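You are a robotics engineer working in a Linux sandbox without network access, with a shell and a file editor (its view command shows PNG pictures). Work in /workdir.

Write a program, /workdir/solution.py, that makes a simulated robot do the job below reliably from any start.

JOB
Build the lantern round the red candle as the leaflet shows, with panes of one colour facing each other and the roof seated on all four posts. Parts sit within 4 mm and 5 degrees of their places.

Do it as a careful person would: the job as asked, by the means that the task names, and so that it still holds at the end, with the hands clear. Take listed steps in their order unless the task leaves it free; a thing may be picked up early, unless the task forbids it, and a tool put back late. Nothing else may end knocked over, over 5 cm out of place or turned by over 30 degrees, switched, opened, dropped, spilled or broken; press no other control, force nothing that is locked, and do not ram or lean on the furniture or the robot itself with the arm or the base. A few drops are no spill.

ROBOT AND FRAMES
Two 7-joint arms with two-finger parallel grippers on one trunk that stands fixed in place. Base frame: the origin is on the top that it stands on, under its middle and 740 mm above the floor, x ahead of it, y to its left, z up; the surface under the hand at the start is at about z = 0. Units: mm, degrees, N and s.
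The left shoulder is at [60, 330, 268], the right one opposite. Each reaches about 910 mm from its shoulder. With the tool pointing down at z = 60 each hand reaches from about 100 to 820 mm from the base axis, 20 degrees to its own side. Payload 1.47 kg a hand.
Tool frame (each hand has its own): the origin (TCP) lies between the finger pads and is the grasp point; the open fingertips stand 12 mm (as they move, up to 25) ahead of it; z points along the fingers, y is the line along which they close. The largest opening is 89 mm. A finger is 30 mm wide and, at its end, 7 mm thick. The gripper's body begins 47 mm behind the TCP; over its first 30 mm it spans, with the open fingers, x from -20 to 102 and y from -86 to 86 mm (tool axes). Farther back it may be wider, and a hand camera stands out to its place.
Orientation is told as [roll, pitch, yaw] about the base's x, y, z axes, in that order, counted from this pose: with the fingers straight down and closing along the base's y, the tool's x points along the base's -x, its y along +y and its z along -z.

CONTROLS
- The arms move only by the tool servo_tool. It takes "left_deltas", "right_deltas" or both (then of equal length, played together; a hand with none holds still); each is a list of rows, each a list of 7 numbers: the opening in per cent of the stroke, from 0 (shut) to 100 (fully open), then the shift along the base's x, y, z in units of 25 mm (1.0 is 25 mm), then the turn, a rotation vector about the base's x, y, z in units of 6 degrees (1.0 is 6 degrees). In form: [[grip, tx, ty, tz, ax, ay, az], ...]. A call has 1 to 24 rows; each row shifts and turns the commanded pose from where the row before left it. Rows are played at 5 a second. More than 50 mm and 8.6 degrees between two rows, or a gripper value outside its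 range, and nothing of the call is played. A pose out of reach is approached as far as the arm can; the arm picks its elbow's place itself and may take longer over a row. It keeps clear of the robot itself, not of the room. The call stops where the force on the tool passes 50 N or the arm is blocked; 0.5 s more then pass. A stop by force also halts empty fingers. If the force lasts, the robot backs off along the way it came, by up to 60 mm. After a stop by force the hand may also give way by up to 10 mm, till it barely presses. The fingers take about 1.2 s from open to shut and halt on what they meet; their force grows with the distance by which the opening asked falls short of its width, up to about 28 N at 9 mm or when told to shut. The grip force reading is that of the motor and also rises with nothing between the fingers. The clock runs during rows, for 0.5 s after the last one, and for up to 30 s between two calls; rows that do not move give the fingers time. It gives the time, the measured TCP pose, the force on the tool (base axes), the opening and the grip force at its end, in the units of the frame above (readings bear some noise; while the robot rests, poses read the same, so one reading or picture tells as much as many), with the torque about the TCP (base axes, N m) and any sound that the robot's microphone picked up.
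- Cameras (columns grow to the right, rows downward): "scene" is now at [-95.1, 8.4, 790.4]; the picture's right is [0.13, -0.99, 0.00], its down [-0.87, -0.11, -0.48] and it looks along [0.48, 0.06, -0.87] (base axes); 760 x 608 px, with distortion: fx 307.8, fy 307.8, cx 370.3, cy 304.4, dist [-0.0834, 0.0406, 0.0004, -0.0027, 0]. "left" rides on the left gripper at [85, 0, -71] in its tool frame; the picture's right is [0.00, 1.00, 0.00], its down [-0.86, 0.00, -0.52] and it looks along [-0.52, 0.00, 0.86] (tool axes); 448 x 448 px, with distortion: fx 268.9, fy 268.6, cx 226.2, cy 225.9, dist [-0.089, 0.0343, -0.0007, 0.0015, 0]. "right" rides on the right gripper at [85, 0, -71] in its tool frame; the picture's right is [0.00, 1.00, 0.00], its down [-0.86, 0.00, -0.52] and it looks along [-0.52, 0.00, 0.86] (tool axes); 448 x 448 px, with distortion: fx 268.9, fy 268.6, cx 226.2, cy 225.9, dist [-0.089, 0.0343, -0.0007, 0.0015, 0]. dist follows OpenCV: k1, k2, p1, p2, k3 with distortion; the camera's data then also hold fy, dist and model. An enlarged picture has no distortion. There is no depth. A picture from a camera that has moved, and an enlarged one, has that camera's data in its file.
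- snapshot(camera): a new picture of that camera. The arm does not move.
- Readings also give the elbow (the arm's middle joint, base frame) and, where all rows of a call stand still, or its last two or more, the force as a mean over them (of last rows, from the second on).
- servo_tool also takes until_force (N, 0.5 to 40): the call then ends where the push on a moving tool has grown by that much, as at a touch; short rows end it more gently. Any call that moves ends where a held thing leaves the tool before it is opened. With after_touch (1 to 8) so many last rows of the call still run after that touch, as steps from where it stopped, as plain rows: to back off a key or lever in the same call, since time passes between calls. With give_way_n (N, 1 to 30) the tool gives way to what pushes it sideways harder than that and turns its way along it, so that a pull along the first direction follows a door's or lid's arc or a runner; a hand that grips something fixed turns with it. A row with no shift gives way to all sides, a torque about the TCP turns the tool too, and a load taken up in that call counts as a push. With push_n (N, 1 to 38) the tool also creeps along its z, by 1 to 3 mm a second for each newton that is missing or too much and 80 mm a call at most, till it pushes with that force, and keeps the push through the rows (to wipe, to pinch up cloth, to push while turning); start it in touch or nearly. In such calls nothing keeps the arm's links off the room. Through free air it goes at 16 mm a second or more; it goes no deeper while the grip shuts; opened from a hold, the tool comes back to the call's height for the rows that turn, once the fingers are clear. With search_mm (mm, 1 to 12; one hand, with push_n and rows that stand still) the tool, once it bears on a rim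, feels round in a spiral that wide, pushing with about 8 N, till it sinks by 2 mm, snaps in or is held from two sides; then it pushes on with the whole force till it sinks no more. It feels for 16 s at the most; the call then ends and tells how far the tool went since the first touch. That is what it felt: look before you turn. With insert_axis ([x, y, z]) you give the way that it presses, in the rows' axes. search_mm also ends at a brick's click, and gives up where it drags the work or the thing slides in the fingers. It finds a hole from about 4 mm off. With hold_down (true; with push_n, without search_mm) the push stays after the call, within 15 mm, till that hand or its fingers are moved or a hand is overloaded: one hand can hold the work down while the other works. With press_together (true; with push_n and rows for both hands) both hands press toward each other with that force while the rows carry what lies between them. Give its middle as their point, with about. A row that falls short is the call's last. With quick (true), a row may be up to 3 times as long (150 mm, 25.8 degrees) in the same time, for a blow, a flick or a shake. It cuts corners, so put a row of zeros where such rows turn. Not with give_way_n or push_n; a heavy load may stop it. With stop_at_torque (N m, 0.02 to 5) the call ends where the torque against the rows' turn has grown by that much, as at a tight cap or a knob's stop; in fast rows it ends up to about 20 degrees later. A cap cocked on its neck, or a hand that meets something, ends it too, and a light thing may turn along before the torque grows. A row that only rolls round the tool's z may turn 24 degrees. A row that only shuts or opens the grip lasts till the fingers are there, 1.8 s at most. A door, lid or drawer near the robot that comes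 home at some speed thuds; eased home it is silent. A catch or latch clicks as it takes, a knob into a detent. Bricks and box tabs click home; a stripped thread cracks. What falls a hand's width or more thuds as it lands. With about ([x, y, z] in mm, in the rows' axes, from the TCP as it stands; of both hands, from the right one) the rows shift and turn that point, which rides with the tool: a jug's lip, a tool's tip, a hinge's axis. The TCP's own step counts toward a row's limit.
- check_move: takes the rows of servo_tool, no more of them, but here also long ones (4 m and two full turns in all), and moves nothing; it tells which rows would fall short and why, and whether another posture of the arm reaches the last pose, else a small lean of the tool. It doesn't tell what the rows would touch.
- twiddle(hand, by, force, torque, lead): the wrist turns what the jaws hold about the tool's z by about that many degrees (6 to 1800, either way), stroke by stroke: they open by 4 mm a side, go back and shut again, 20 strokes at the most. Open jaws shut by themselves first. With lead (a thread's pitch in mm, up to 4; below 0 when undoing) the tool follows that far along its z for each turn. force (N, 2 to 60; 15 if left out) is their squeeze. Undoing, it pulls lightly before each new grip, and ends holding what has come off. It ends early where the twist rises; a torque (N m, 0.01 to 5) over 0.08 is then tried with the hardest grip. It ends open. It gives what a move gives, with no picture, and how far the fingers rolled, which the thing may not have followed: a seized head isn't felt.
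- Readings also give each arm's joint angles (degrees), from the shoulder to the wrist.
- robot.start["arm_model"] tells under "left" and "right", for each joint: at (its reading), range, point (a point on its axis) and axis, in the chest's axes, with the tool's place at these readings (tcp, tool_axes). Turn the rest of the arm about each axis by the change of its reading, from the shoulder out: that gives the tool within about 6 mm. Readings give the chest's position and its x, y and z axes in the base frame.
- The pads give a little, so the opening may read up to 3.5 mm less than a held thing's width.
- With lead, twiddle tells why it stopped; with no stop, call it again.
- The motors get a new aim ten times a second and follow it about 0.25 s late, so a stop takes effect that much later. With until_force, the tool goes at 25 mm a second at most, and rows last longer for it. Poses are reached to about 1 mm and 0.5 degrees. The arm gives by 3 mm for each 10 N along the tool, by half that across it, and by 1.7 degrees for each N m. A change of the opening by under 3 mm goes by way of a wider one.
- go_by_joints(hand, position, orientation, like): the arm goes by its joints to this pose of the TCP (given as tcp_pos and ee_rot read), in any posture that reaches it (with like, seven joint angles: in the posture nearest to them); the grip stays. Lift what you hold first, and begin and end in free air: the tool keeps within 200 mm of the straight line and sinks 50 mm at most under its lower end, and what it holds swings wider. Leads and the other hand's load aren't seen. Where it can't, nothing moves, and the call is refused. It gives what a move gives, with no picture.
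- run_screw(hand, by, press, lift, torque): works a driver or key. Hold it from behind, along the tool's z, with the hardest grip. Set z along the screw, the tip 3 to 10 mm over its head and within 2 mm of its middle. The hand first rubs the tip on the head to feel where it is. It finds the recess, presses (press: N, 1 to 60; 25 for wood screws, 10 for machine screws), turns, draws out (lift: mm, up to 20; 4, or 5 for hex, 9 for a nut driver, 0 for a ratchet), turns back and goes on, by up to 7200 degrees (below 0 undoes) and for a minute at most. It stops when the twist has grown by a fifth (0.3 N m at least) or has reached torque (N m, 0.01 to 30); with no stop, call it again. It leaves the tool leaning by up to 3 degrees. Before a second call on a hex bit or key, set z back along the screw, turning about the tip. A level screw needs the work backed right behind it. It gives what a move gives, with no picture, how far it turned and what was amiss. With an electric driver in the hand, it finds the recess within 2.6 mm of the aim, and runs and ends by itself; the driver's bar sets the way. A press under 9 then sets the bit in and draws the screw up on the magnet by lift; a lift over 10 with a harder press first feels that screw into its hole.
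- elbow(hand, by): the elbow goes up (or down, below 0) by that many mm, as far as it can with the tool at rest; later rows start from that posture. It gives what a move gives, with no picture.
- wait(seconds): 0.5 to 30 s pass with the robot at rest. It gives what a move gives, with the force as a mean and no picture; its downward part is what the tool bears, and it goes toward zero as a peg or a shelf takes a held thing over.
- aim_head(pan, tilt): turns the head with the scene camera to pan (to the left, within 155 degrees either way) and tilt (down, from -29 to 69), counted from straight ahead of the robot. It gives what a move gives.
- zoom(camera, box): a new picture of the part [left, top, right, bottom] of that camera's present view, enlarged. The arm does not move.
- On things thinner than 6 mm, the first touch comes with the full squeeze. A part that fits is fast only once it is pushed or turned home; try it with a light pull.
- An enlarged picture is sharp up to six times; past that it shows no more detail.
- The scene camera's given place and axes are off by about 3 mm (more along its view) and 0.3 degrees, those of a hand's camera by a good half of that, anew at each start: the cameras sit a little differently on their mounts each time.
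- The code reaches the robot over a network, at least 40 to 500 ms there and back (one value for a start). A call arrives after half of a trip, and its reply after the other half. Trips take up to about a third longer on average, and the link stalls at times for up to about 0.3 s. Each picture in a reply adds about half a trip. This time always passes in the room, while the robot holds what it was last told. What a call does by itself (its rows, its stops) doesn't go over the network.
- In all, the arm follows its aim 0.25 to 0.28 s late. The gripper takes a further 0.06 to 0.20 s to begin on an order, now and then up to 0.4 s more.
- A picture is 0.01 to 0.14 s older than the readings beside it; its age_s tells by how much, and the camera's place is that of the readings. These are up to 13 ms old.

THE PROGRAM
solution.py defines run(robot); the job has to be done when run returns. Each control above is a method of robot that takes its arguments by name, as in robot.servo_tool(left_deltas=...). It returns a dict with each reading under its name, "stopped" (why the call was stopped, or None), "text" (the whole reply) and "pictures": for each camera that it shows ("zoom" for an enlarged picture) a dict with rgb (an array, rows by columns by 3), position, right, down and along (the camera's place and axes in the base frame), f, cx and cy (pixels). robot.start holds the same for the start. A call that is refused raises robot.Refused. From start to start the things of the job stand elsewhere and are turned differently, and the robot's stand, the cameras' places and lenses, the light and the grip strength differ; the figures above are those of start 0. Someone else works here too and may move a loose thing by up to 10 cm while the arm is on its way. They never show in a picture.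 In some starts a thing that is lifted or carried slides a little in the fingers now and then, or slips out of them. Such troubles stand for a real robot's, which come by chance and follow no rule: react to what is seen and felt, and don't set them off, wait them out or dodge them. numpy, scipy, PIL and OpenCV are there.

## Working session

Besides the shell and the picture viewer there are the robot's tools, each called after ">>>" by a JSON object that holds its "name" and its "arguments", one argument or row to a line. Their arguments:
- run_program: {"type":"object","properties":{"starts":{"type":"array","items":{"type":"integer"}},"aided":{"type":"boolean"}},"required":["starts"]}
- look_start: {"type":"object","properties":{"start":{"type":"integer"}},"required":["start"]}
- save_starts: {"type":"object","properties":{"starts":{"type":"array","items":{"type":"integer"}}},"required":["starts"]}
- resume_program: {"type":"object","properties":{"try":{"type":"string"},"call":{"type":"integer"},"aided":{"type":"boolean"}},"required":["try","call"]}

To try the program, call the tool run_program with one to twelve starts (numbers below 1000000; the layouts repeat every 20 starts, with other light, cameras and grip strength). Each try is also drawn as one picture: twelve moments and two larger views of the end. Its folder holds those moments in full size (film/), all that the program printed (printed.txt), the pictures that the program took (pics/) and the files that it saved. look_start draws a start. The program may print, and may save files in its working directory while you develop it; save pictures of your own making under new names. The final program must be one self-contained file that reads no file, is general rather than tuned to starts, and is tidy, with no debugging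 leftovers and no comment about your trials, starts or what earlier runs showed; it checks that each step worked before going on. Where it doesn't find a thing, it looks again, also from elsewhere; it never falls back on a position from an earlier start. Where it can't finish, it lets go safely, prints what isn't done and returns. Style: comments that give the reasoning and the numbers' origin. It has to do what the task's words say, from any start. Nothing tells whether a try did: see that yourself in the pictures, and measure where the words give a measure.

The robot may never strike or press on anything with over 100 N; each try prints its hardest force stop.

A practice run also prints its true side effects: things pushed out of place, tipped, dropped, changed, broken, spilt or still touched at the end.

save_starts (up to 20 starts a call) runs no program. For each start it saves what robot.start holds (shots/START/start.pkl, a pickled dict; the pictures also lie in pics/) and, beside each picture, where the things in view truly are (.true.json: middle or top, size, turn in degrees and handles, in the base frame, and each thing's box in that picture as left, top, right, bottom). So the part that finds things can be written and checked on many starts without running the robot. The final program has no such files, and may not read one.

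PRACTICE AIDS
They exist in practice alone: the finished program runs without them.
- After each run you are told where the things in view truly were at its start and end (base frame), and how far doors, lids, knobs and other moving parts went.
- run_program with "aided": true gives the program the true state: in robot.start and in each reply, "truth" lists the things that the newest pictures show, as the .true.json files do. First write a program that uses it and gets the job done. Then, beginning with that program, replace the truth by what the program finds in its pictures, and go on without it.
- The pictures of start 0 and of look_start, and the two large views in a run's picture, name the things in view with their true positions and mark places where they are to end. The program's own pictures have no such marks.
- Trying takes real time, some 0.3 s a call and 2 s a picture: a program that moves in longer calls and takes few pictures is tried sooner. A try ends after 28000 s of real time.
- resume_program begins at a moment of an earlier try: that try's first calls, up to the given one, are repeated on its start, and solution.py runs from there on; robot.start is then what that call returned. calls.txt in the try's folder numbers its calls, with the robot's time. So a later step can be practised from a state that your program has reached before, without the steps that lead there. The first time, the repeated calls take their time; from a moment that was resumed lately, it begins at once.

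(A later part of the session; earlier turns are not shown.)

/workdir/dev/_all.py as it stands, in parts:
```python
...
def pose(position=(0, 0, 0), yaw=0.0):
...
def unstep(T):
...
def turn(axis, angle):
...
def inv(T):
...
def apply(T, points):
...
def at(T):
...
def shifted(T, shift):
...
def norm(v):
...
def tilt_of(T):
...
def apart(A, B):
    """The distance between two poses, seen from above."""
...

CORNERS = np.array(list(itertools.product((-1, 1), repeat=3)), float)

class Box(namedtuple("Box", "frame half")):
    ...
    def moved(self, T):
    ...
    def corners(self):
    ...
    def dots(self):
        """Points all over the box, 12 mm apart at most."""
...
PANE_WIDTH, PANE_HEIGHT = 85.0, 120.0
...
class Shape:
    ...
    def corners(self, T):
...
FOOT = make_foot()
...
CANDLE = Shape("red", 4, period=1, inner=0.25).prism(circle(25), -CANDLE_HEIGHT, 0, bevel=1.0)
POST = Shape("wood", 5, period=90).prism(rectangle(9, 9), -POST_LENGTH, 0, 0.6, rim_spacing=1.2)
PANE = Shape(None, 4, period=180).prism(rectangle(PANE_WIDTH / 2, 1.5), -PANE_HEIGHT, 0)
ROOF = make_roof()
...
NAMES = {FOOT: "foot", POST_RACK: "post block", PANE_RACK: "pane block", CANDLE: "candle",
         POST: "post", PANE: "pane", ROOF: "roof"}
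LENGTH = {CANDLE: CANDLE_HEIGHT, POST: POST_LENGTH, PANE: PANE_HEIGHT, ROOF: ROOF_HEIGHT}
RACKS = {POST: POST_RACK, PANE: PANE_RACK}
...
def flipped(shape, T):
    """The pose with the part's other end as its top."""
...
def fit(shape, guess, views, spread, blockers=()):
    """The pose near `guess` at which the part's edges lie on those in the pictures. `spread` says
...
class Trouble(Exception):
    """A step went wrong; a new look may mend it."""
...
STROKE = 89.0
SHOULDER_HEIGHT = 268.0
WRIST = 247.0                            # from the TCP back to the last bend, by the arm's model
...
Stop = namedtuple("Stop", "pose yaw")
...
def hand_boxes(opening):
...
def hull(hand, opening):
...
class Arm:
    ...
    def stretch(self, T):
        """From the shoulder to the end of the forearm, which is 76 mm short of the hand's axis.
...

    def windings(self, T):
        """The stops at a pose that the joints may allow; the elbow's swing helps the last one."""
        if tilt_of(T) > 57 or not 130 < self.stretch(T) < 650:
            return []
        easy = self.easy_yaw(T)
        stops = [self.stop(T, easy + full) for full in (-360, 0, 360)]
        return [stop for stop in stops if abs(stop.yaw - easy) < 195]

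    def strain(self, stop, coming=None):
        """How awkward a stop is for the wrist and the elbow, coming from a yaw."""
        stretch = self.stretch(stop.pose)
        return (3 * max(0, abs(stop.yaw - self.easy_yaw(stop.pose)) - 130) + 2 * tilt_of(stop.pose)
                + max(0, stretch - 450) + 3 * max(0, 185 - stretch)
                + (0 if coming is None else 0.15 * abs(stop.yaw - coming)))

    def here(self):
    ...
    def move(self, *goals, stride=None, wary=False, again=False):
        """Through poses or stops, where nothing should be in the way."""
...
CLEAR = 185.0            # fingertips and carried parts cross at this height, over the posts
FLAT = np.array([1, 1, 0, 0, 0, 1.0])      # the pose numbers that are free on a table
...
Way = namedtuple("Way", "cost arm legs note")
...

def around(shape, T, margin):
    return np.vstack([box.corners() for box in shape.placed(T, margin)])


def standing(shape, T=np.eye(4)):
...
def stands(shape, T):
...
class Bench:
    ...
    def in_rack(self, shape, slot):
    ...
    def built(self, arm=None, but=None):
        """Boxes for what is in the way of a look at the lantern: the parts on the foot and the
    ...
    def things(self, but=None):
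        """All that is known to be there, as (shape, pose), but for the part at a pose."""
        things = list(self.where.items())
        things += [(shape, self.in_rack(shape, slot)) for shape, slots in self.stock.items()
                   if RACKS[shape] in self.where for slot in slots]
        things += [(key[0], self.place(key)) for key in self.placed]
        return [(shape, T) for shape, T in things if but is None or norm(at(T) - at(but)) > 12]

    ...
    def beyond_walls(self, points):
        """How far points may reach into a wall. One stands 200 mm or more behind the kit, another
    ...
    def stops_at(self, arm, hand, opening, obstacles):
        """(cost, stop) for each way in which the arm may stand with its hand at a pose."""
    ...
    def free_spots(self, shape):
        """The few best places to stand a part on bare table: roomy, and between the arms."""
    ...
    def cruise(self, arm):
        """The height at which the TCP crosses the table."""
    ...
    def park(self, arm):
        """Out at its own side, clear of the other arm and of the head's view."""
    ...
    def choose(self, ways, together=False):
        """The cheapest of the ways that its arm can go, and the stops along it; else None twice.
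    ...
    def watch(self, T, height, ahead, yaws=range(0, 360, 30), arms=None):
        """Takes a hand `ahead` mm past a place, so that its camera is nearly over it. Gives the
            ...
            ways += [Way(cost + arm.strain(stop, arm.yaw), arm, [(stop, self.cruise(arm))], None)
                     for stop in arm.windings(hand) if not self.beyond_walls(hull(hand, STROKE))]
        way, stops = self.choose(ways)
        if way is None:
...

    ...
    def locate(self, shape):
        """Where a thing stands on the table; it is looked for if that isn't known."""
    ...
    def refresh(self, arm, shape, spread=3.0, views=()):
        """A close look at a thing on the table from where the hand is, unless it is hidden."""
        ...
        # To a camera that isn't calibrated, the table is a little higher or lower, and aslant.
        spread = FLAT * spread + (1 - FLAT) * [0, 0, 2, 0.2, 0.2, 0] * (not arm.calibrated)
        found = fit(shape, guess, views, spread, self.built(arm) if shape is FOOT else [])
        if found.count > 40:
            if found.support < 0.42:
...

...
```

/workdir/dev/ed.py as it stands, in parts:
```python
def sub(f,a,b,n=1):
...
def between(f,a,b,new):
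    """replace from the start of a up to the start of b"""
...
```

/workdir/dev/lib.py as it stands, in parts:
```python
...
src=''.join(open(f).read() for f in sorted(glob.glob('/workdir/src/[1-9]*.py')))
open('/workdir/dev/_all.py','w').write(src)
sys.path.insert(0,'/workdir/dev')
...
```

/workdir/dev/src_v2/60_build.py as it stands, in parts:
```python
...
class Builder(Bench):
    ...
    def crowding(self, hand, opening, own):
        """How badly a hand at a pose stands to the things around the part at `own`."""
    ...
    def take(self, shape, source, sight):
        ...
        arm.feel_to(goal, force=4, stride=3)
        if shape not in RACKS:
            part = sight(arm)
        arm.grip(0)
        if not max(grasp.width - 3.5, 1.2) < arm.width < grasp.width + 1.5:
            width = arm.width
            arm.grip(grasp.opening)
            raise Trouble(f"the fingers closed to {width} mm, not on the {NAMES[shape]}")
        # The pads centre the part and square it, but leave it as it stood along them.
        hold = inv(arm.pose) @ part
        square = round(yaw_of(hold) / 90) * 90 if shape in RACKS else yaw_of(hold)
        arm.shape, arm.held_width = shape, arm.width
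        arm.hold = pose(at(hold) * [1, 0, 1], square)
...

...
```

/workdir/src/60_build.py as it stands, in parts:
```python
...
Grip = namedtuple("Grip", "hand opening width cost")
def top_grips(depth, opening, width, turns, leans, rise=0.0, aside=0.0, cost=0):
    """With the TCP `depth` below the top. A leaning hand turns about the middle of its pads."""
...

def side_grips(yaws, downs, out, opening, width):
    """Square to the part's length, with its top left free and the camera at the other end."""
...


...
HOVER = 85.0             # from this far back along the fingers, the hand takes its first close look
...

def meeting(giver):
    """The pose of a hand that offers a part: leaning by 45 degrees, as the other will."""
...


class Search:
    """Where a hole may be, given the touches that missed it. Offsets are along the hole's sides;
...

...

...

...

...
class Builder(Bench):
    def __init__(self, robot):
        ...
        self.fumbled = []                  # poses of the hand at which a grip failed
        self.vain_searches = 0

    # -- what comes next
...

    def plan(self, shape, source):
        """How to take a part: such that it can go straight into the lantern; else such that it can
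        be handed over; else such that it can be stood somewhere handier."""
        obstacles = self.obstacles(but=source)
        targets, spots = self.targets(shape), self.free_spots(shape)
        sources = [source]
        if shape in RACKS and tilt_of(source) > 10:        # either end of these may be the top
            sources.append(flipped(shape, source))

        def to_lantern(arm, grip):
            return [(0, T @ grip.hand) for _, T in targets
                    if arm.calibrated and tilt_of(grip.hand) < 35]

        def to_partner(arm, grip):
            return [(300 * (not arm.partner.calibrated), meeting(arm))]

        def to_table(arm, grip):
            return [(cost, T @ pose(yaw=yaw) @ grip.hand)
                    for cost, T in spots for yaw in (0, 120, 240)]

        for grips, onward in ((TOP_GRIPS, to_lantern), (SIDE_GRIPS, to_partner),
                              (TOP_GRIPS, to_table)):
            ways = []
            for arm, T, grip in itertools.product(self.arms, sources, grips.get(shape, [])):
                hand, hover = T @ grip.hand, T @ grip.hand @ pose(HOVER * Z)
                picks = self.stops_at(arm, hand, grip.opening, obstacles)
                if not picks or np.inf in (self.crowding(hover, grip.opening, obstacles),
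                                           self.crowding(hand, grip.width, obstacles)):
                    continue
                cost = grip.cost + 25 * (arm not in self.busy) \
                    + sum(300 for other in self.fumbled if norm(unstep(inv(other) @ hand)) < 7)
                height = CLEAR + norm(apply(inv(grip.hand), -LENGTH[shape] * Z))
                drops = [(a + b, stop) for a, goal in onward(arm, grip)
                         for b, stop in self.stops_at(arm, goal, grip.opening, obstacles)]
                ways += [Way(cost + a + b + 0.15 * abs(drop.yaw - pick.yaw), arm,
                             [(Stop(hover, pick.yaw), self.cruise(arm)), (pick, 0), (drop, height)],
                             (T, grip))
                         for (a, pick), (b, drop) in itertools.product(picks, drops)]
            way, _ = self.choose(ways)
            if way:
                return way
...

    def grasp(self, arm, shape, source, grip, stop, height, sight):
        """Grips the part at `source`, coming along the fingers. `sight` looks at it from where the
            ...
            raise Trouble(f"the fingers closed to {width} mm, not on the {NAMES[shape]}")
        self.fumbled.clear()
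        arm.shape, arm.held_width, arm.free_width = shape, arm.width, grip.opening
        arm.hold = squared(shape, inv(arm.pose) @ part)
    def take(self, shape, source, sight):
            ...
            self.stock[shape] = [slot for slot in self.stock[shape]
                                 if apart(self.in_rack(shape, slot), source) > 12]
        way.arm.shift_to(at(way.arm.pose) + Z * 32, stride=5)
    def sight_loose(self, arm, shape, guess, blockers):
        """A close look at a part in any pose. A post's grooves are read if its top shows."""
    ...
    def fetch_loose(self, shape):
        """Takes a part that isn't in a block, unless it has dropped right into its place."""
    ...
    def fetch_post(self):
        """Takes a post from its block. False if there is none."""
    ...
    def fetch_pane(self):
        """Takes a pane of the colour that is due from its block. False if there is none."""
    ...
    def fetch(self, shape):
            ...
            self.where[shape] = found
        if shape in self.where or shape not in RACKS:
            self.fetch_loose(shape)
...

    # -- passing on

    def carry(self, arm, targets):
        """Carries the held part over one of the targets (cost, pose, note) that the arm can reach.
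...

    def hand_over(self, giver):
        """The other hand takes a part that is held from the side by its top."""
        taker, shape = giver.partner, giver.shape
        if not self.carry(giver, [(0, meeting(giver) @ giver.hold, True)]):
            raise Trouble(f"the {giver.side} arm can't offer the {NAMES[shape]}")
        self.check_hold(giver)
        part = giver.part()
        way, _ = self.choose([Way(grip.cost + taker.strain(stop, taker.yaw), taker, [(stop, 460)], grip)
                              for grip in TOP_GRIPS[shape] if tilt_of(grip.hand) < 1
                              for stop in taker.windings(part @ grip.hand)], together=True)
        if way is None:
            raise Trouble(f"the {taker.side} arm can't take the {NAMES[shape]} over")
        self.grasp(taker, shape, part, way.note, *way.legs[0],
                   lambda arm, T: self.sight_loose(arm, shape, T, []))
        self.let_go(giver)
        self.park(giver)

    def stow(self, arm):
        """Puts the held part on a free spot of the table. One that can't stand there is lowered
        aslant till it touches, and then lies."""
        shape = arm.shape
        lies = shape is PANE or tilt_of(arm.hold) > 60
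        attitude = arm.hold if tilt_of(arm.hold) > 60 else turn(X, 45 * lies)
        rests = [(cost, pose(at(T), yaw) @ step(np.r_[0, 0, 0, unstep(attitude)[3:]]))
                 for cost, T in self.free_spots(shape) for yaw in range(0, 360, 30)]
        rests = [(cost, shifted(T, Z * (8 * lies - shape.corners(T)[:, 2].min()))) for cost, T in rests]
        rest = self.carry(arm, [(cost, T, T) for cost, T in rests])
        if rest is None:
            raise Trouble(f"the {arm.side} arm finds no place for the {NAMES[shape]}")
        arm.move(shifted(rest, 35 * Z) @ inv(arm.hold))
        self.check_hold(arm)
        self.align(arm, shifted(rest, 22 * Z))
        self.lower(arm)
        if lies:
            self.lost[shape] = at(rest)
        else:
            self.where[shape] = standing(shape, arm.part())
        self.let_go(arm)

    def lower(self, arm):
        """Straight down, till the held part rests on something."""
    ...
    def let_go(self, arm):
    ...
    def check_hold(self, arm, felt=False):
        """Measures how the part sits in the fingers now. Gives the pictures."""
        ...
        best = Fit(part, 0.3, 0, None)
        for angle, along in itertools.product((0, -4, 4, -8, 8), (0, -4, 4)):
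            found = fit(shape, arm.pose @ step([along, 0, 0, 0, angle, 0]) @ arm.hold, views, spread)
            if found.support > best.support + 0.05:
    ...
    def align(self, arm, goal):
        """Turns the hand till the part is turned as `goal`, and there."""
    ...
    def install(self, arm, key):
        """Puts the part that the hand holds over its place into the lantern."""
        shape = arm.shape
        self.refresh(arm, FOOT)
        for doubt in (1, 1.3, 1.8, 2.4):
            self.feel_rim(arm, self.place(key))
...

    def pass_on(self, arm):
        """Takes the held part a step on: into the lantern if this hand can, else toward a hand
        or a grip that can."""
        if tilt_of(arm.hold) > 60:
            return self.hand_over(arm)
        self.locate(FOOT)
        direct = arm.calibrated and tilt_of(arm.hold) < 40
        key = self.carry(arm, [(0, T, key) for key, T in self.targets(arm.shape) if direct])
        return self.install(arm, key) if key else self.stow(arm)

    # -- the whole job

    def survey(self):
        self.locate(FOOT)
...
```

```bash
cd /workdir && for s in 0 3; do echo == $s; grep -v "  fit \|@state" runs/022_start$s/log.txt | grep "DROP\|^Trouble\|scouted\|hand_over\|stow\|wick" | cut -c1-130; done; grep -c ELBOW runs/022_start*/log.txt
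```

```text
== 0
Trouble: the candle isn't where it was.
[ 93   106] DROP candle [460.1 343.6 248.5]
Trouble: the candle has slipped out of the fingers.
[108   120]   scouted 0.89 (array([443.13, 309.76,  35.34]), np.float64(0.23958909036514917))
[128   157]   scouted 0.91 (array([443.04, 309.56,  35.79]), np.float64(0.2534954944380354))
[177   240] DROP post [368.7 112.7 319.8]
Trouble: the post has slipped out of the fingers.
[195   259]   scouted 0.82 (array([368.22, 112.2 ,  98.65]), np.float64(0.15968562413045143))
[219   297]   scouted 0.80 (array([368.11, 112.27,  99.08]), np.float64(0.07383613799389555))
[462   637] DROP pane [ 426.1 -167.8  268. ]
Trouble: the pane has slipped out of the fingers.
[476   650]   scouted 0.79 (array([ 442.98, -168.29,   76.71]), np.float64(15.7049543283666))
[489   678]   scouted 0.91 (array([ 442.94, -168.2 ,   77.46]), np.float64(15.776887431119635))
[611   849] DROP roof [ 183.5 -219.   176.5]
Trouble: the roof has slipped out of the fingers.
[655   895]   scouted 0.78 (array([ 175.52, -238.35,   33.1 ]), np.float64(0.14621188035033097))
[690   948]   scouted 0.79 (array([ 175.6 , -238.39,   33.44]), np.float64(0.12003584221315874))
Trouble: the roof doesn't sit as it should.
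[766  1061]   scouted 0.78 (array([425.41,  62.6 , 138.97]), np.float64(179.89321866915535))
[779  1098]   scouted 0.78 (array([425.28,  62.47, 191.23]), np.float64(0.15998373956996667))
== 3
[ 89   112] DROP candle [332.2 149.2 246.5]
Trouble: the candle has slipped out of the fingers.
[117   142]   scouted 0.87 (array([242.39, 142.32,  25.34]), np.float64(88.8266484919665))
[149   193]   scouted 0.86 (array([242.71, 142.75,  25.54]), np.float64(89.76237316964757))
[156   214]   wick 0.956184
[162   220]   wick 0.08761144
[177   240] >> hand_over
[235   323] DROP post [419.6 309.4 260. ]
Trouble: the post has slipped out of the fingers.
[257   348]   scouted 0.85 (array([352.51, 286.36,  30.74]), np.float64(106.80191648741402))
[287   394]   scouted 0.86 (array([352.53, 286.45,  30.88]), np.float64(106.7828521231965))
[301   430] >> hand_over
[676   989] DROP roof [191.5   3.5 158.1]
Trouble: the roof has slipped out of the fingers.
[700  1017]   scouted 0.87 (array([191.69,   1.46,  33.49]), np.float64(0.11433161566876648))
[726  1066]   scouted 0.80 (array([191.51,   1.33,  33.63]), np.float64(0.040719048043753946))
Trouble: the roof isn't where it was.
runs/022_start0/log.txt:60
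runs/022_start3/log.txt:74
runs/022_start5/log.txt:48
runs/022_start9/log.txt:62
```

```bash
cd /workdir && python3 dev/t_elb2.py 022_start0 right 640 662 2>&1 | tail -14; grep -v "@state\|ELBOW" runs/022_start0/log.txt | awk -F'[][ ]+' '$2>=690 && $2<=752' | cut -c1-190 | grep -v "pick_out\|<listcomp>"
```

```text
643 servo [ 162. -180.  379.] tilt 0 sw 15 elb [   6. -539.  474.] J [ 74. -56.  -8. 133.  -7. 103. -52.]
644 elbow [ 162. -180.  379.] tilt 0 sw 15 elb [   6. -539.  474.] J [ 74. -56.  -8. 133.  -7. 103. -52.]
645 elbow [ 162. -180.  379.] tilt 0 sw 15 elb [   6. -539.  474.] J [ 74. -56.  -8. 133.  -7. 103. -52.]
648 servo [ 155. -206.  380.] tilt 0 sw 31 elb [  62. -570.  442.] J [ 88. -64. -12. 134. -12. 109. -80.]
649 elbow [ 154. -206.  381.] tilt 0 sw 24 elb [  28. -566.  450.] J [ 80. -62. -10. 134.  -9. 108. -85.]
650 servo [ 148. -232.  380.] tilt 0 sw 42 elb [  91. -586.  418.] J [  94.  -70.  -13.  134.  -14.  114. -111.]
651 elbow [ 147. -232.  380.] tilt 0 sw 25 elb [   9. -571.  432.] J [  76.  -66.   -8.  135.   -8.  111. -126.]
652 servo [ 145. -242.  380.] tilt 0 sw 33 elb [  33. -586.  421.] J [  82.  -69.  -10.  135.  -10.  113. -136.]
653 elbow [ 144. -242.  379.] tilt 0 sw 26 elb [  -1. -574.  425.] J [  74.  -68.   -8.  136.   -8.  112. -142.]
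654 elbow [ 145. -242.  379.] tilt 0 sw 15 elb [ -49. -556.  431.] J [  63.  -67.   -5.  136.   -5.  111. -150.]
657 servo [ 129. -238.  380.] tilt 0 sw -2 elb [-101. -523.  426.] J [  50.  -68.    1.  136.    1.  112. -130.]
660 servo [ 137. -245.  380.] tilt 0 sw -14 elb [-153. -462.  425.] J [  32.  -68.    4.  136.    4.  112. -105.]
661 elbow [ 137. -245.  380.] tilt 0 sw -14 elb [-155. -460.  429.] J [  32.  -68.    4.  136.    4.  112. -105.]
662 servo [ 144. -251.  380.] tilt 0 sw -26 elb [-190. -390.  424.] J [ 15. -69.   8. 136.   8. 113. -80.]
[690   948]   scouted 0.79 (array([ 175.6 , -238.39,   33.44]), np.float64(0.12003584221315874))
[690   948] >> fetch_loose
[690   948] >> park
[697   975]   chk left : row 5, 6, 7, 8 (row 5: the arm would meet the other arm; short by 47.0 mm and 5.0 degrees; another posture of the arm reaches the last pose)
[698   975]   chk left : row 4, 5, 6, 7, 8 (row 4: the arm would meet the other arm; short by 58.0 mm and 4.0 degrees; another posture of the arm reaches the last pose
[699   975]   chk left : row 4, 5, 6, 7, 8 (row 4: the arm would meet the other arm; short by 54.0 mm and 5.0 degrees; another posture of the arm reaches the last pose
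[700   975]   chk left : row 4, 5, 6, 7, 8 (row 4: the arm would meet the other arm; short by 59.0 mm and 4.0 degrees; another posture of the arm reaches the last pose
[701   975]   chk left : row 5, 6, 7 (row 5: the arm would meet the other arm; short by 47.0 mm and 5.0 degrees; no clear posture reaches the last pose from here; it d
[702   975]   chk left : row 4, 5, 6 (row 4: the arm would meet the other arm; short by 58.0 mm and 4.0 degrees; no clear posture reaches the last pose from here; it d
[703   975]   chk left : row 4, 5, 6 (row 4: the arm would meet the other arm; short by 54.0 mm and 5.0 degrees; no clear posture reaches the last pose from here; it d
[704   975]   chk left : row 4, 5, 6 (row 4: the arm would meet the other arm; short by 59.0 mm and 4.0 degrees; no clear posture reaches the last pose from here; it d
[705   975]   chk left : row 6, 7, 8 (row 6: the arm would meet the other arm; short by 61.0 mm and 0.0 degrees; another posture of the arm reaches the last pose)
[706   975]   chk left : row 4, 5, 6, 7 (row 4: the arm would meet the other arm; short by 4.0 mm and 0.0 degrees; another posture of the arm reaches the last pose)
[707   975]   chk left : row 5, 6, 7 (row 5: the arm would meet the other arm; short by 58.0 mm and 0.0 degrees; another posture of the arm reaches the last pose)
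[708   975]   chk left : row 4, 5, 6, 7 (row 4: the arm would meet the other arm; short by 6.0 mm and 0.0 degrees; another posture of the arm reaches the last pose)
[709   975]   chk left : row 6, 7 (row 6: the arm would meet the other arm; short by 61.0 mm and 0.0 degrees; another posture of the arm reaches the last pose)
[710   975]   chk left : row 4, 5, 6 (row 4: the arm would meet the other arm; short by 4.0 mm and 0.0 degrees; another posture of the arm reaches the last pose)
[711   975]   chk left : row 5, 6 (row 5: the arm would meet the other arm; short by 58.0 mm and 0.0 degrees; another posture of the arm reaches the last pose)
[712   975]   chk left : row 4, 5, 6 (row 4: the arm would meet the other arm; short by 6.0 mm and 0.0 degrees; another posture of the arm reaches the last pose)
[713   975]   plan left cost 130 [(array([ 200., -210.,  149.]), 230, 'tilt 22'), (array([ 179., -234.,   70.]), 230, 'tilt 22'), (array([402.,  67., 218.]), 284, 'tilt 22')]
[716   982]   fit refresh roof s0.72 n273 d [ 0.1   1.05 -0.   -0.    0.    0.07] at [ 174.5 -238.1   65. ] 79.7
[718   983]   fit refresh roof s0.65 n233 d [-4.15 -0.27  0.    0.   -0.   -0.06] at [ 174.1 -242.2   65. ] 79.7
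[719   986]   feel grasp False lowest 51.99 off [ 0.34 -0.11  0.01] F [-0.9  0.6  0.3]
[720   988]   feel grasp False lowest 45.79 off [-1.06 -0.31  0.3 ] F [-0.3  1.1  0.5]
[725   999] >> install
[726   999]   fit refresh foot s0.82 n40 d [ 0.24 -0.26 -0.   -0.    0.    0.11] at [403.8  61.8  -0. ] 44.4
[729  1006]   felt [  0.05   0.04 -11.09]
[730  1006]   fit check_hold roof s0.35 n220 d [-4.55  1.73  2.43 -0.88 -0.99 -5.04] at [398.6  60.9 233.1] 39.2
[730  1006]   fit check_hold roof s0.29 n211 d [ 2.68 -0.93 -1.78 -1.26 -2.87 -2.34] at [409.2  65.  227.3] 41.9
[730  1006]   fit check_hold roof s0.39 n222 d [-1.36  1.23  0.58  0.01 -0.99 -5.43] at [397.6  61.9 232.8] 38.8
[730  1006]   fit check_hold roof s0.36 n220 d [-3.42  2.66  1.55 -2.04 -3.05 -5.33] at [398.2  62.3 232.9] 38.9
[730  1006]   fit check_hold roof s0.21 n218 d [-0.13  1.14  0.45  0.76  1.87 -5.14] at [405.1  64.4 230. ] 39.1
[730  1006]   fit check_hold roof s0.38 n222 d [-0.48  0.88  0.2  -2.21 -3.84 -5.28] at [397.8  62.1 232.8] 38.9
[730  1006]   fit check_hold roof s0.36 n219 d [-5.41  2.42  3.27 -0.64  1.28 -4.24] at [398.   61.  233.3] 39.9
[730  1006]   fit check_hold roof s0.33 n209 d [ 0.49  0.98  0.33 -0.04 -1.97 -2.16] at [407.   65.  229.2] 42.1
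[730  1006]   fit check_hold roof s0.39 n224 d [-2.24  2.06  1.51 -2.23  1.23 -3.49] at [397.   62.  233.2] 40.6
[730  1006]   fit check_hold roof s0.32 n219 d [-2.29  1.96  1.17 -2.54 -5.35 -5.79] at [398.9  62.4 232.9] 38.4
[730  1006]   fit check_hold roof s0.37 n213 d [-0.66  1.54  3.85 -1.88 -0.15 -4.94] at [404.3  64.2 233.8] 39.4
[730  1006]   fit check_hold roof s0.38 n217 d [ 1.59 -0.47  0.38 -1.61 -5.5  -5.01] at [399.6  62.4 233. ] 39.1
[730  1006]   fit check_hold roof s0.43 n224 d [ 0.16  0.85  2.89  1.   -4.59 -1.96] at [403.6  63.9 233. ] 42.4
[730  1006]   fit check_hold roof s0.46 n211 d [ 0.58 -1.23  4.72  2.35 -1.71  3.1 ] at [408.7  63.5 233.5] 47.5
[730  1006]   fit check_hold roof s0.41 n225 d [-2.86  2.39  2.07  0.01  4.42 -3.57] at [396.9  62.  233.3] 40.5
[730  1006]   hold [-4.1   0.82 -6.34  6.01 30.3  33.07] w 27.6
[731  1006]   fit refresh foot s0.73 n74 d [ 0.32 -0.4  -0.   -0.    0.    0.21] at [403.9  61.8  -0. ] 44.5
[735  1013]   enter False [ 3.11 -2.18  7.63] F [ 2.3  2.6 -1.1]
[739  1020]   felt [-12.34   0.01 -20.32]
[740  1020]   fit check_hold roof s0.25 n209 d [-2.06 -0.44  1.66 -5.45 -1.08 -0.89] at [403.2  60.7 233. ] 43.6
[740  1020]   fit check_hold roof s0.30 n207 d [-1.79  0.24  1.69 -4.64  0.6  -1.17] at [406.3  62.  231. ] 43.3
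[740  1020]   fit check_hold roof s0.28 n210 d [-1.03 -1.33 -1.3  -6.66  0.88 -1.25] at [401.2  60.2 232.1] 43.2
[740  1020]   fit check_hold roof s0.17 n217 d [-0.85  1.12  1.35 -2.39  1.06 -5.04] at [401.5  62.4 232.8] 39.3
[740  1020]   fit check_hold roof s0.26 n213 d [-3.05 -2.22  1.53 -2.41  4.21 -8.94] at [405.6  59.  231. ] 35.5
[740  1020]   fit check_hold roof s0.26 n220 d [-4.44  2.71  2.86  2.94 -2.75  2.61] at [394.5  60.5 236.6] 46.7
[740  1020]   fit check_hold roof s0.29 n208 d [-0.88  1.16  0.56 -4.31 -1.11 -0.53] at [404.5  63.  231.9] 44.0
[740  1020]   fit check_hold roof s0.30 n206 d [-2.97 -0.47  2.82 -0.71 -0.04 -1.74] at [407.4  60.9 232.1] 42.9
[740  1020]   fit check_hold roof s0.31 n208 d [ 1.15 -0.24 -0.31 -4.54  2.97 -1.01] at [403.6  62.9 233.2] 43.4
[740  1020]   fit check_hold roof s0.20 n218 d [-1.18  1.67  2.4  -1.39  2.05 -1.26] at [399.5  62.3 234.2] 43.0
[740  1020]   fit check_hold roof s0.24 n219 d [-0.64 -0.11  1.11 -5.53  1.96 -8.54] at [404.3  61.9 230.7] 35.9
[740  1020]   fit check_hold roof s0.19 n225 d [ 1.53 -1.32  2.02  3.09  3.7   0.41] at [400.   61.4 235.3] 44.5
[740  1020]   fit check_hold roof s0.30 n207 d [-2.15  1.78  1.23 -1.86 -0.04 -0.38] at [404.7  62.9 232.5] 44.4
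[740  1020]   fit check_hold roof s0.32 n207 d [-1.79  0.45  3.72  1.31  1.33 -1.64] at [408.9  62.7 233.1] 43.2
[740  1020]   fit check_hold roof s0.34 n209 d [-1.17  1.06 -1.79 -2.75  0.78 -1.49] at [402.9  62.6 231.7] 43.2
[740  1020]   hold [-12.34   0.01 -20.32   6.01  30.3   33.07] w 27.6
[741  1020]   fit refresh foot s0.90 n10 d [0.05 0.17 0.   0.   0.   0.09] at [403.9  61.9   0. ] 44.6
[744  1028]   miss [ 0.54 -0.15] z -2.95 aim [0. 0.]
[748  1033]   enter True [-0.28 -1.76 -3.95] F [3.8 3.3 4.5]
[749  1036]   set_down True [ 2.79 -2.65  1.66] F [ 2.8  2.4 -0.8]
[749  1036]   let go roof top at [407.25  61.78 214.66] on foot [  2.36  -2.31 214.66] tilt 0.6 F [ 2.8  2.4 -0.8]
[752  1040]   fit is_seated roof s0.23 n263 d [-0.57 -3.88 -0.49 -0.67 -0.32  0.25] at [406.3  58.6 212.5] 44.8
[752  1040]   seated False
[752  1040] >> back_off
```

```bash
cd /workdir/runs/022_start0 && ls fit_7[0-4]* | awk -F_ '!s[$2]++' && python3 ../../dev/mont.py /tmp/m.png 3 0.8 $(ls fit_7[1-5]* | awk -F_ '!s[$2]++' | head -9)
```

```text
fit_716_202_refresh_roof.jpg
fit_718_203_refresh_roof.jpg
fit_726_204_refresh_foot.jpg
fit_730_205_check_hold_roof.jpg
fit_731_220_refresh_foot.jpg
fit_740_221_check_hold_roof.jpg
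fit_741_236_refresh_foot.jpg
```

View /tmp/m.png

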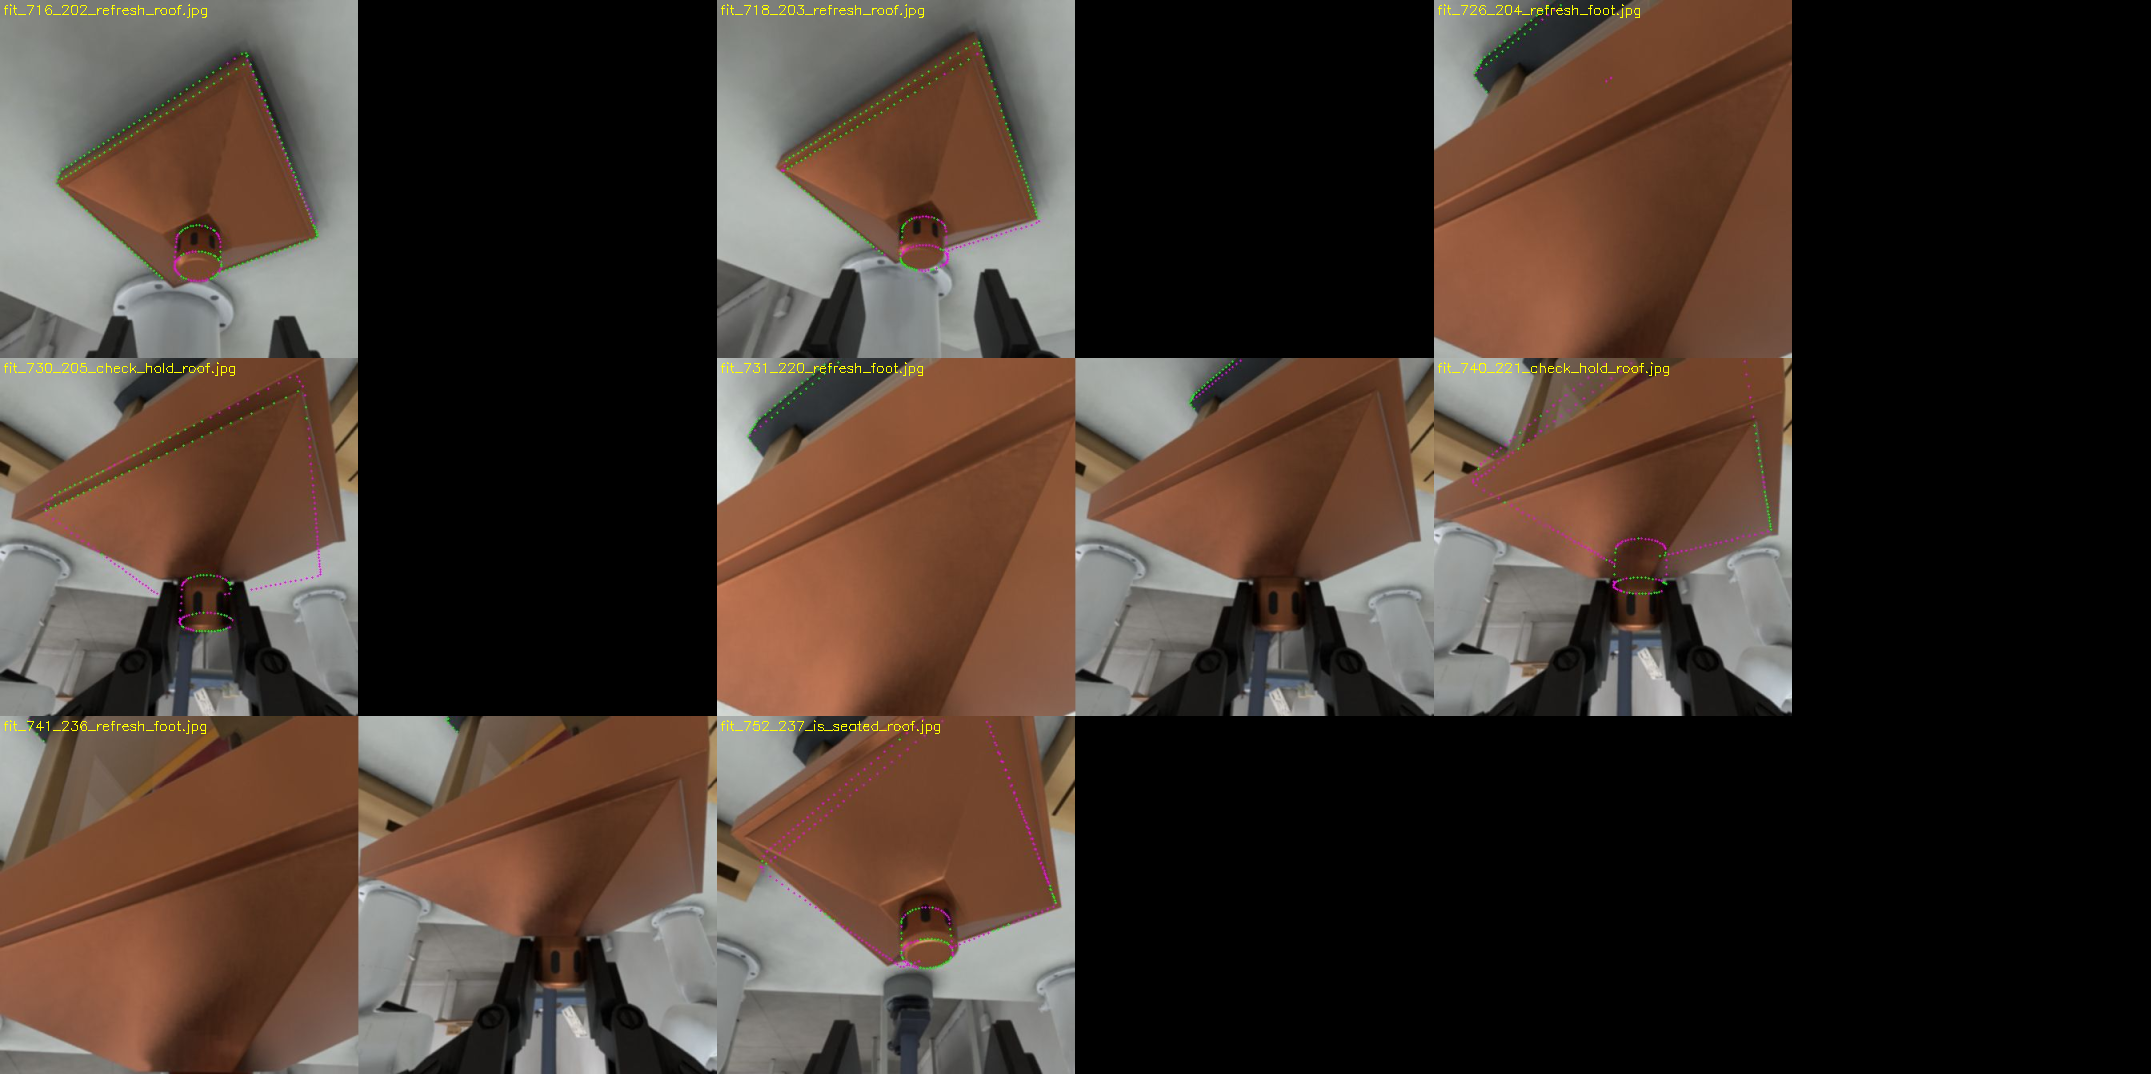

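```bash
cd /workdir && cat dev/ed.py && cat > /tmp/e1.py <<'EOF'
import sys; sys.path.insert(0,'/workdir/dev')
from ed import *
# A: same part
sub(G, '''CORNERS = np.array(''', '''def same_place(A, B):
    """Whether two poses of a part agree at its top and further down."""
    return norm(apply(A, [0 * Z, -100 * Z]) - apply(B, [0 * Z, -100 * Z])).max() < 12


CORNERS = np.array(''')
sub(N, "if but is None or norm(at(T) - at(but)) > 12]", "if but is None or not same_place(T, but)]")
sub(B, '''                                 if apart(self.in_rack(shape, slot), source) > 12]''', '''                                 if not same_place(self.in_rack(shape, slot), source)]''')
# C: elbow
sub(A, '''    def windings(self, T):''', '''    def elbow_out(self, T):
        """How far to its side the elbow stands. With the hand close by, the upper arm (298 mm; the
        forearm is 351) leans back, and so outward if the hand is inward."""
        wrist, d = T @ pose(WRIST * Z), self.stretch(T)
        bearing, radius = self.bearing(wrist)
        rise = np.arctan2(wrist[2, 3] - SHOULDER_HEIGHT, radius - 76) \\
            + np.arccos(np.clip((298 ** 2 + d ** 2 - 351 ** 2) / (2 * 298 * d), -1, 1))
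        return self.sign * (self.shoulder[1] + 298 * np.cos(rise) * np.sin(np.radians(bearing)))

    def windings(self, T):''')
sub(A, '''                + max(0, stretch - 450) + 3 * max(0, 185 - stretch)
''', '''                + max(0, stretch - 450) + 3 * max(0, 185 - stretch)
                + 3 * max(0, self.elbow_out(stop.pose) - 440)
''')
sub(N, '''                     for stop in arm.windings(hand) if not self.beyond_walls(hull(hand, STROKE))]''',
 '''                     for stop in arm.windings(hand)
                     if arm.elbow_out(hand) < 475 and not self.beyond_walls(hull(hand, STROKE))]''')
# D: refresh with two spreads
sub(N, '''        spread = FLAT * spread + (1 - FLAT) * [0, 0, 2, 0.2, 0.2, 0] * (not arm.calibrated)
        found = fit(shape, guess, views, spread, self.built(arm) if shape is FOOT else [])
''', '''        afloat = np.array([0, 0, 2, 0.2, 0.2, 0]) * (not arm.calibrated)
        blockers = self.built(arm) if shape is FOOT else []
        found = max((fit(shape, guess, views, FLAT * s + afloat, blockers) for s in (1, spread)),
                    key=lambda found: found.support)
''')
# B: side grips
between(B, 'def side_grips(', 'HOVER = ', '''def side_grips(yaws, holds, out, opening, width):
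    """At (distance from the top, angle to the part's length). The other hand has most room for
    the top if the angle is square and the camera is toward the other end."""
    return [Grip(pose(-down * Z, yaw) @ turn(Y, -angle) @ pose(out * Z, camera), opening, width,
                 4 * abs(angle - 90) + camera / 2)
            for yaw in yaws for down, angle in holds for camera in (0, 180)]


# Each grip is as deep as the things around it allow; a pane that leans on another leaves no more
# than a strip for the fingertips. A part that lies is taken from the side and handed to the other
# hand; a flat pane by its edges, with the fingertips on the table.
TOP_GRIPS = {CANDLE: top_grips(8, 74, 50, 30, (0, 15, 30, 50)),
             POST: top_grips(16, 38, 18, 90, (0, 15, 30)),
             PANE: top_grips(6, 22, 3, 180, (0, 15, 30))
             + [grip for aside in (0, -20, 20)
                for grip in top_grips(-9, 17, 3, 180, (0, 15), 0.15, aside, 250 + 2 * abs(aside))],
             ROOF: top_grips(-0.5, 52, 28, 30, (0, 12, 22), rise=0.26)}
SIDE_GRIPS = {CANDLE: side_grips(range(0, 360, 15), [(52, 90)], 4, 74, 50),
              POST: side_grips((0, 90, 180, 270), [(down, angle) for down in (80, 100, 120, 140)
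                                                   for angle in (70, 90, 110)], 18, 34, 18),
              PANE: side_grips((90, 270), [(78, 90), (100, 90), (78, 70), (100, 70), (78, 110),
                                           (60, 45), (40, 25), (35, 0)], 8, STROKE, PANE_WIDTH)
              + side_grips((0, 180), [(85, 90), (105, 90)], 38, 18, 3),
              ROOF: []}

''')
between(B, 'def meeting(giver):', 'class Search', '''def meeting(giver, hold):
    """The pose of a hand that offers a part. It leans as much as the other will have to."""
    return pose([310, 40 * giver.sign, 380], -90 * giver.sign) @ turn(Y, -tilt_of(hold) / 2) \\
        @ pose(yaw=180 * (hold[0, 2] < 0))


''')
between(B, '    def plan(self', '    def grasp(', '''    def plan(self, shape, source):
        """How to take a part: such that it can go straight into the lantern; else such that it can
        be handed over; else anyhow, to put it down somewhere handier."""
        obstacles, targets = self.obstacles(but=source), self.targets(shape)
        sources = [source]
        if shape in RACKS and tilt_of(source) > 10:        # either end of these may be the top
            sources.append(flipped(shape, source))

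        def to_lantern(arm, grip):
            return [T @ grip.hand for _, T in targets if arm.calibrated and tilt_of(grip.hand) < 35]

        def to_partner(arm, grip):
            return [meeting(arm, inv(grip.hand))] * (arm.partner.calibrated and is_sideways(grip.hand))

        def to_table(arm, _):
            return [pose([300, 150 * arm.sign, 350], yaw) for yaw in (0, 120, 240)]

        for grips, onward in ((TOP_GRIPS[shape], to_lantern), (SIDE_GRIPS[shape], to_partner),
                              (TOP_GRIPS[shape] + SIDE_GRIPS[shape], to_table)):
            ways = []
            for arm, T, grip in itertools.product(self.arms, sources, grips):
                hand, hover = T @ grip.hand, T @ grip.hand @ pose(HOVER * Z)
                picks = self.stops_at(arm, hand, grip.opening, obstacles)
                if not picks or np.inf in (self.crowding(hover, grip.opening, obstacles),
                                           self.crowding(hand, grip.width, obstacles)):
                    continue
                cost = grip.cost + 25 * (arm not in self.busy) \\
                    + sum(300 for other in self.fumbled if norm(unstep(inv(other) @ hand)) < 7)
                height = CLEAR + norm(apply(inv(grip.hand), -LENGTH[shape] * Z))
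                drops = [drop for goal in onward(arm, grip)
                         for drop in self.stops_at(arm, goal, grip.opening, obstacles)]
                ways += [Way(cost + a + b + 0.15 * abs(drop.yaw - pick.yaw), arm,
                             [(Stop(hover, pick.yaw), self.cruise(arm)), (pick, 0), (drop, height)],
                             (T, grip))
                         for (a, pick), (b, drop) in itertools.product(picks, drops)]
            way, _ = self.choose(ways)
            if way:
                return way
        raise OutOfReach(f"no arm can take the {NAMES[shape]} from where it is")

''')
sub(B, '''def meeting(giver, hold):''', '''def is_sideways(hold):
    return bool(tilt_of(hold) > 60)


def meeting(giver, hold):''')
sub(N, '''def around(shape, T, margin):''', '''class OutOfReach(Trouble):
    """There is no room or no reach for a grip on a part."""


def around(shape, T, margin):''')
between(B, '        if shape in self.where or shape not in RACKS:', '    # -- passing on', '''        if shape not in RACKS:
            return self.fetch_loose(shape)
        if shape in self.where:
            with suppress(OutOfReach):     # taking the others first may make room
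                return self.fetch_loose(shape)
        if not (self.fetch_post() if shape is POST else self.fetch_pane()):
            self.vain_searches += shape in self.where
            self.lost[shape] = at(self.where.get(shape, self.where[RACKS[shape]]))
            raise Trouble(f"no fitting {NAMES[shape]} is within reach")

''')
between(B, '    def hand_over(self', '    def lower(self', '''    def hand_over(self, giver):
        """The other hand takes a part that is held from the side by its top. False if it can't."""
        taker, shape = giver.partner, giver.shape
        if not self.carry(giver, [(0, meeting(giver, giver.hold) @ giver.hold, True)]):
            return False
        self.check_hold(giver)
        part = giver.part()
        obstacles = np.vstack([box.moved(giver.pose).dots() for box in hand_boxes(giver.width)])
        way, _ = self.choose([
            Way(grip.cost + cost + 0.15 * abs(stop.yaw - taker.yaw), taker, [(stop, 460)], grip)
            for grip in TOP_GRIPS[shape] if tilt_of(grip.hand) < 1
            for cost, stop in self.stops_at(taker, part @ grip.hand, grip.opening, obstacles)],
            together=True)
        if way is None:
            return False
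        self.grasp(taker, shape, part, way.note, *way.legs[0],
                   lambda arm, T: self.sight_loose(arm, shape, T, []))
        self.let_go(giver)
        self.park(giver)
        return True

    def stow(self, arm):
        """Puts the held part on a free spot of the table. One that can't stand there is lowered,
        as flat as the hand allows, till it touches, and then lies."""
        shape = arm.shape
        lies = shape is PANE or is_sideways(arm.hold)
        attitudes = [(0, np.eye(4))]
        if lies:
            leaning = [turn(axis, lean) @ arm.hold for axis in (X, Y) for lean in range(-45, 46, 15)]
            attitudes = [(5 * abs(90 - tilt_of(T)), shifted(T, -at(T))) for T in leaning
                         if abs(90 - tilt_of(T)) < 55]
        rests = [(a + b, pose(at(spot), yaw) @ T) for a, spot in self.free_spots(shape)
                 for b, T in sorted(attitudes, key=lambda r: r[0])[:3] for yaw in range(0, 360, 30)]
        rests = [(cost, shifted(T, Z * (8 * lies - shape.corners(T)[:, 2].min()))) for cost, T in rests]
        rest = self.carry(arm, [(cost, T, T) for cost, T in rests])
        if rest is None:
            raise Trouble(f"the {arm.side} arm finds no place for the {NAMES[shape]}")
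        arm.move(shifted(rest, 35 * Z) @ inv(arm.hold))
        self.check_hold(arm)
        self.align(arm, shifted(rest, 22 * Z))
        self.lower(arm)
        if lies:
            self.lost[shape] = at(rest)
        else:
            self.where[shape] = standing(shape, arm.part())
        self.let_go(arm)

''')
between(B, '    def pass_on(self', '    # -- the whole job', '''    def pass_on(self, arm):
        """Takes the held part a step on: into the lantern if this hand can, else toward a hand
        or a grip that can."""
        self.locate(FOOT)
        # A third try with the same grip would fare no better than the first two.
        self.tries += 1
        if self.tries <= 2 and is_sideways(arm.hold) and self.hand_over(arm):
            return None
        direct = self.tries <= 2 and arm.calibrated and tilt_of(arm.hold) < 40 and arm.held_width < 60
        key = self.carry(arm, [(0, T, key) for key, T in self.targets(arm.shape) if direct])
        return self.install(arm, key) if key else self.stow(arm)

''')
sub(B, '''        self.vain_searches = 0
''', '''        self.tries = 0                     # to pass on the part with its present grip
        self.vain_searches = 0
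''')
sub(B, '''        self.fumbled.clear()
''', '''        self.fumbled, self.tries = [], 0
''')
# E: wide check of the hold, and before the touch
sub(B, '''        for angle, along in itertools.product((0, -4, 4, -8, 8), (0, -4, 4)):
''', '''        for angle, along in itertools.product(sorted(range(-24, 25, 4), key=abs), (0, -4, 4)):
''')
sub(B, '''        self.refresh(arm, FOOT)
        for doubt in''', '''        self.refresh(arm, FOOT, views=self.check_hold(arm))
        for doubt in''')
EOF
python3 /tmp/e1.py && grep -n "best = Fit(part" -A8 src/60_build.py; grep -h "check_hold" runs/021_start*/log.txt | grep " fit " | awk '{print $(NF>0?1:1)}' >/dev/null; python3 - <<'EOF'
import re,glob,collections
d=collections.defaultdict(list)
for f in glob.glob('/workdir/runs/02[12]_start*/log.txt'):
    per=collections.defaultdict(list)
    for l in open(f):
        m=re.match(r'\[\s*(\d+).*fit check_hold (\w+) s([\d.]+)',l)
        if m: per[(m[1],m[2])].append(float(m[3]))
    for (n,k),v in per.items(): d[k].append((max(v),len(v)))
for k,v in d.items(): print(k,sorted(v)[:14],len(v))
EOF
```

```text
def sub(f,a,b,n=1):
    f={'G':'src/10_geometry.py','P':'src/20_parts.py','V':'src/30_vision.py','A':'src/40_arm.py','N':'src/50_bench.py','B':'src/60_build.py','H':'dev/hooks.py'}.get(f,f)
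    f='/workdir/'+f
    s=open(f).read(); assert s.count(a)>=1,(f,a); assert n==0 or s.count(a)==1,('many',f,a); open(f,'w').write(s.replace(a,b))
def between(f,a,b,new):
    """replace from the start of a up to the start of b"""
    f={'G':'src/10_geometry.py','P':'src/20_parts.py','V':'src/30_vision.py','A':'src/40_arm.py','N':'src/50_bench.py','B':'src/60_build.py','H':'dev/hooks.py'}.get(f,f)
    f='/workdir/'+f
    s=open(f).read(); i=s.index(a); j=s.index(b,i+len(a)) if b else len(s); open(f,'w').write(s[:i]+new+s[j:])
candle [(0.67, 1), (0.71, 1), (0.71, 1), (0.74, 1), (0.77, 1), (0.84, 4), (0.85, 1), (0.86, 1), (0.93, 1), (0.97, 1), (0.99, 1), (0.99, 1), (0.99, 1), (1.0, 1)] 14
post [(0.66, 1), (0.76, 1), (0.81, 1), (0.85, 1), (0.85, 1), (0.86, 1), (0.88, 1), (0.89, 1), (0.89, 1), (0.89, 1), (0.9, 1), (0.9, 1), (0.9, 1), (0.9, 1)] 38
pane [(0.79, 1), (0.8, 1), (0.83, 1), (0.84, 1), (0.86, 1), (0.86, 1), (0.88, 1), (0.9, 1), (0.9, 1), (0.9, 1), (0.91, 1), (0.91, 1), (0.91, 1), (0.91, 1)] 34
roof [(0.34, 15), (0.46, 15), (0.66, 1), (0.73, 1), (0.76, 1), (0.77, 1), (0.8, 1), (0.8, 1), (0.81, 1), (0.82, 1), (0.83, 1), (0.87, 1), (0.93, 1)] 13Traceback (most recent call last):
  File "/tmp/e1.py", line 4, in <module>
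    sub(G, '''CORNERS = np.array(''', '''def same_place(A, B):
        ^
NameError: name 'G' is not defined
```

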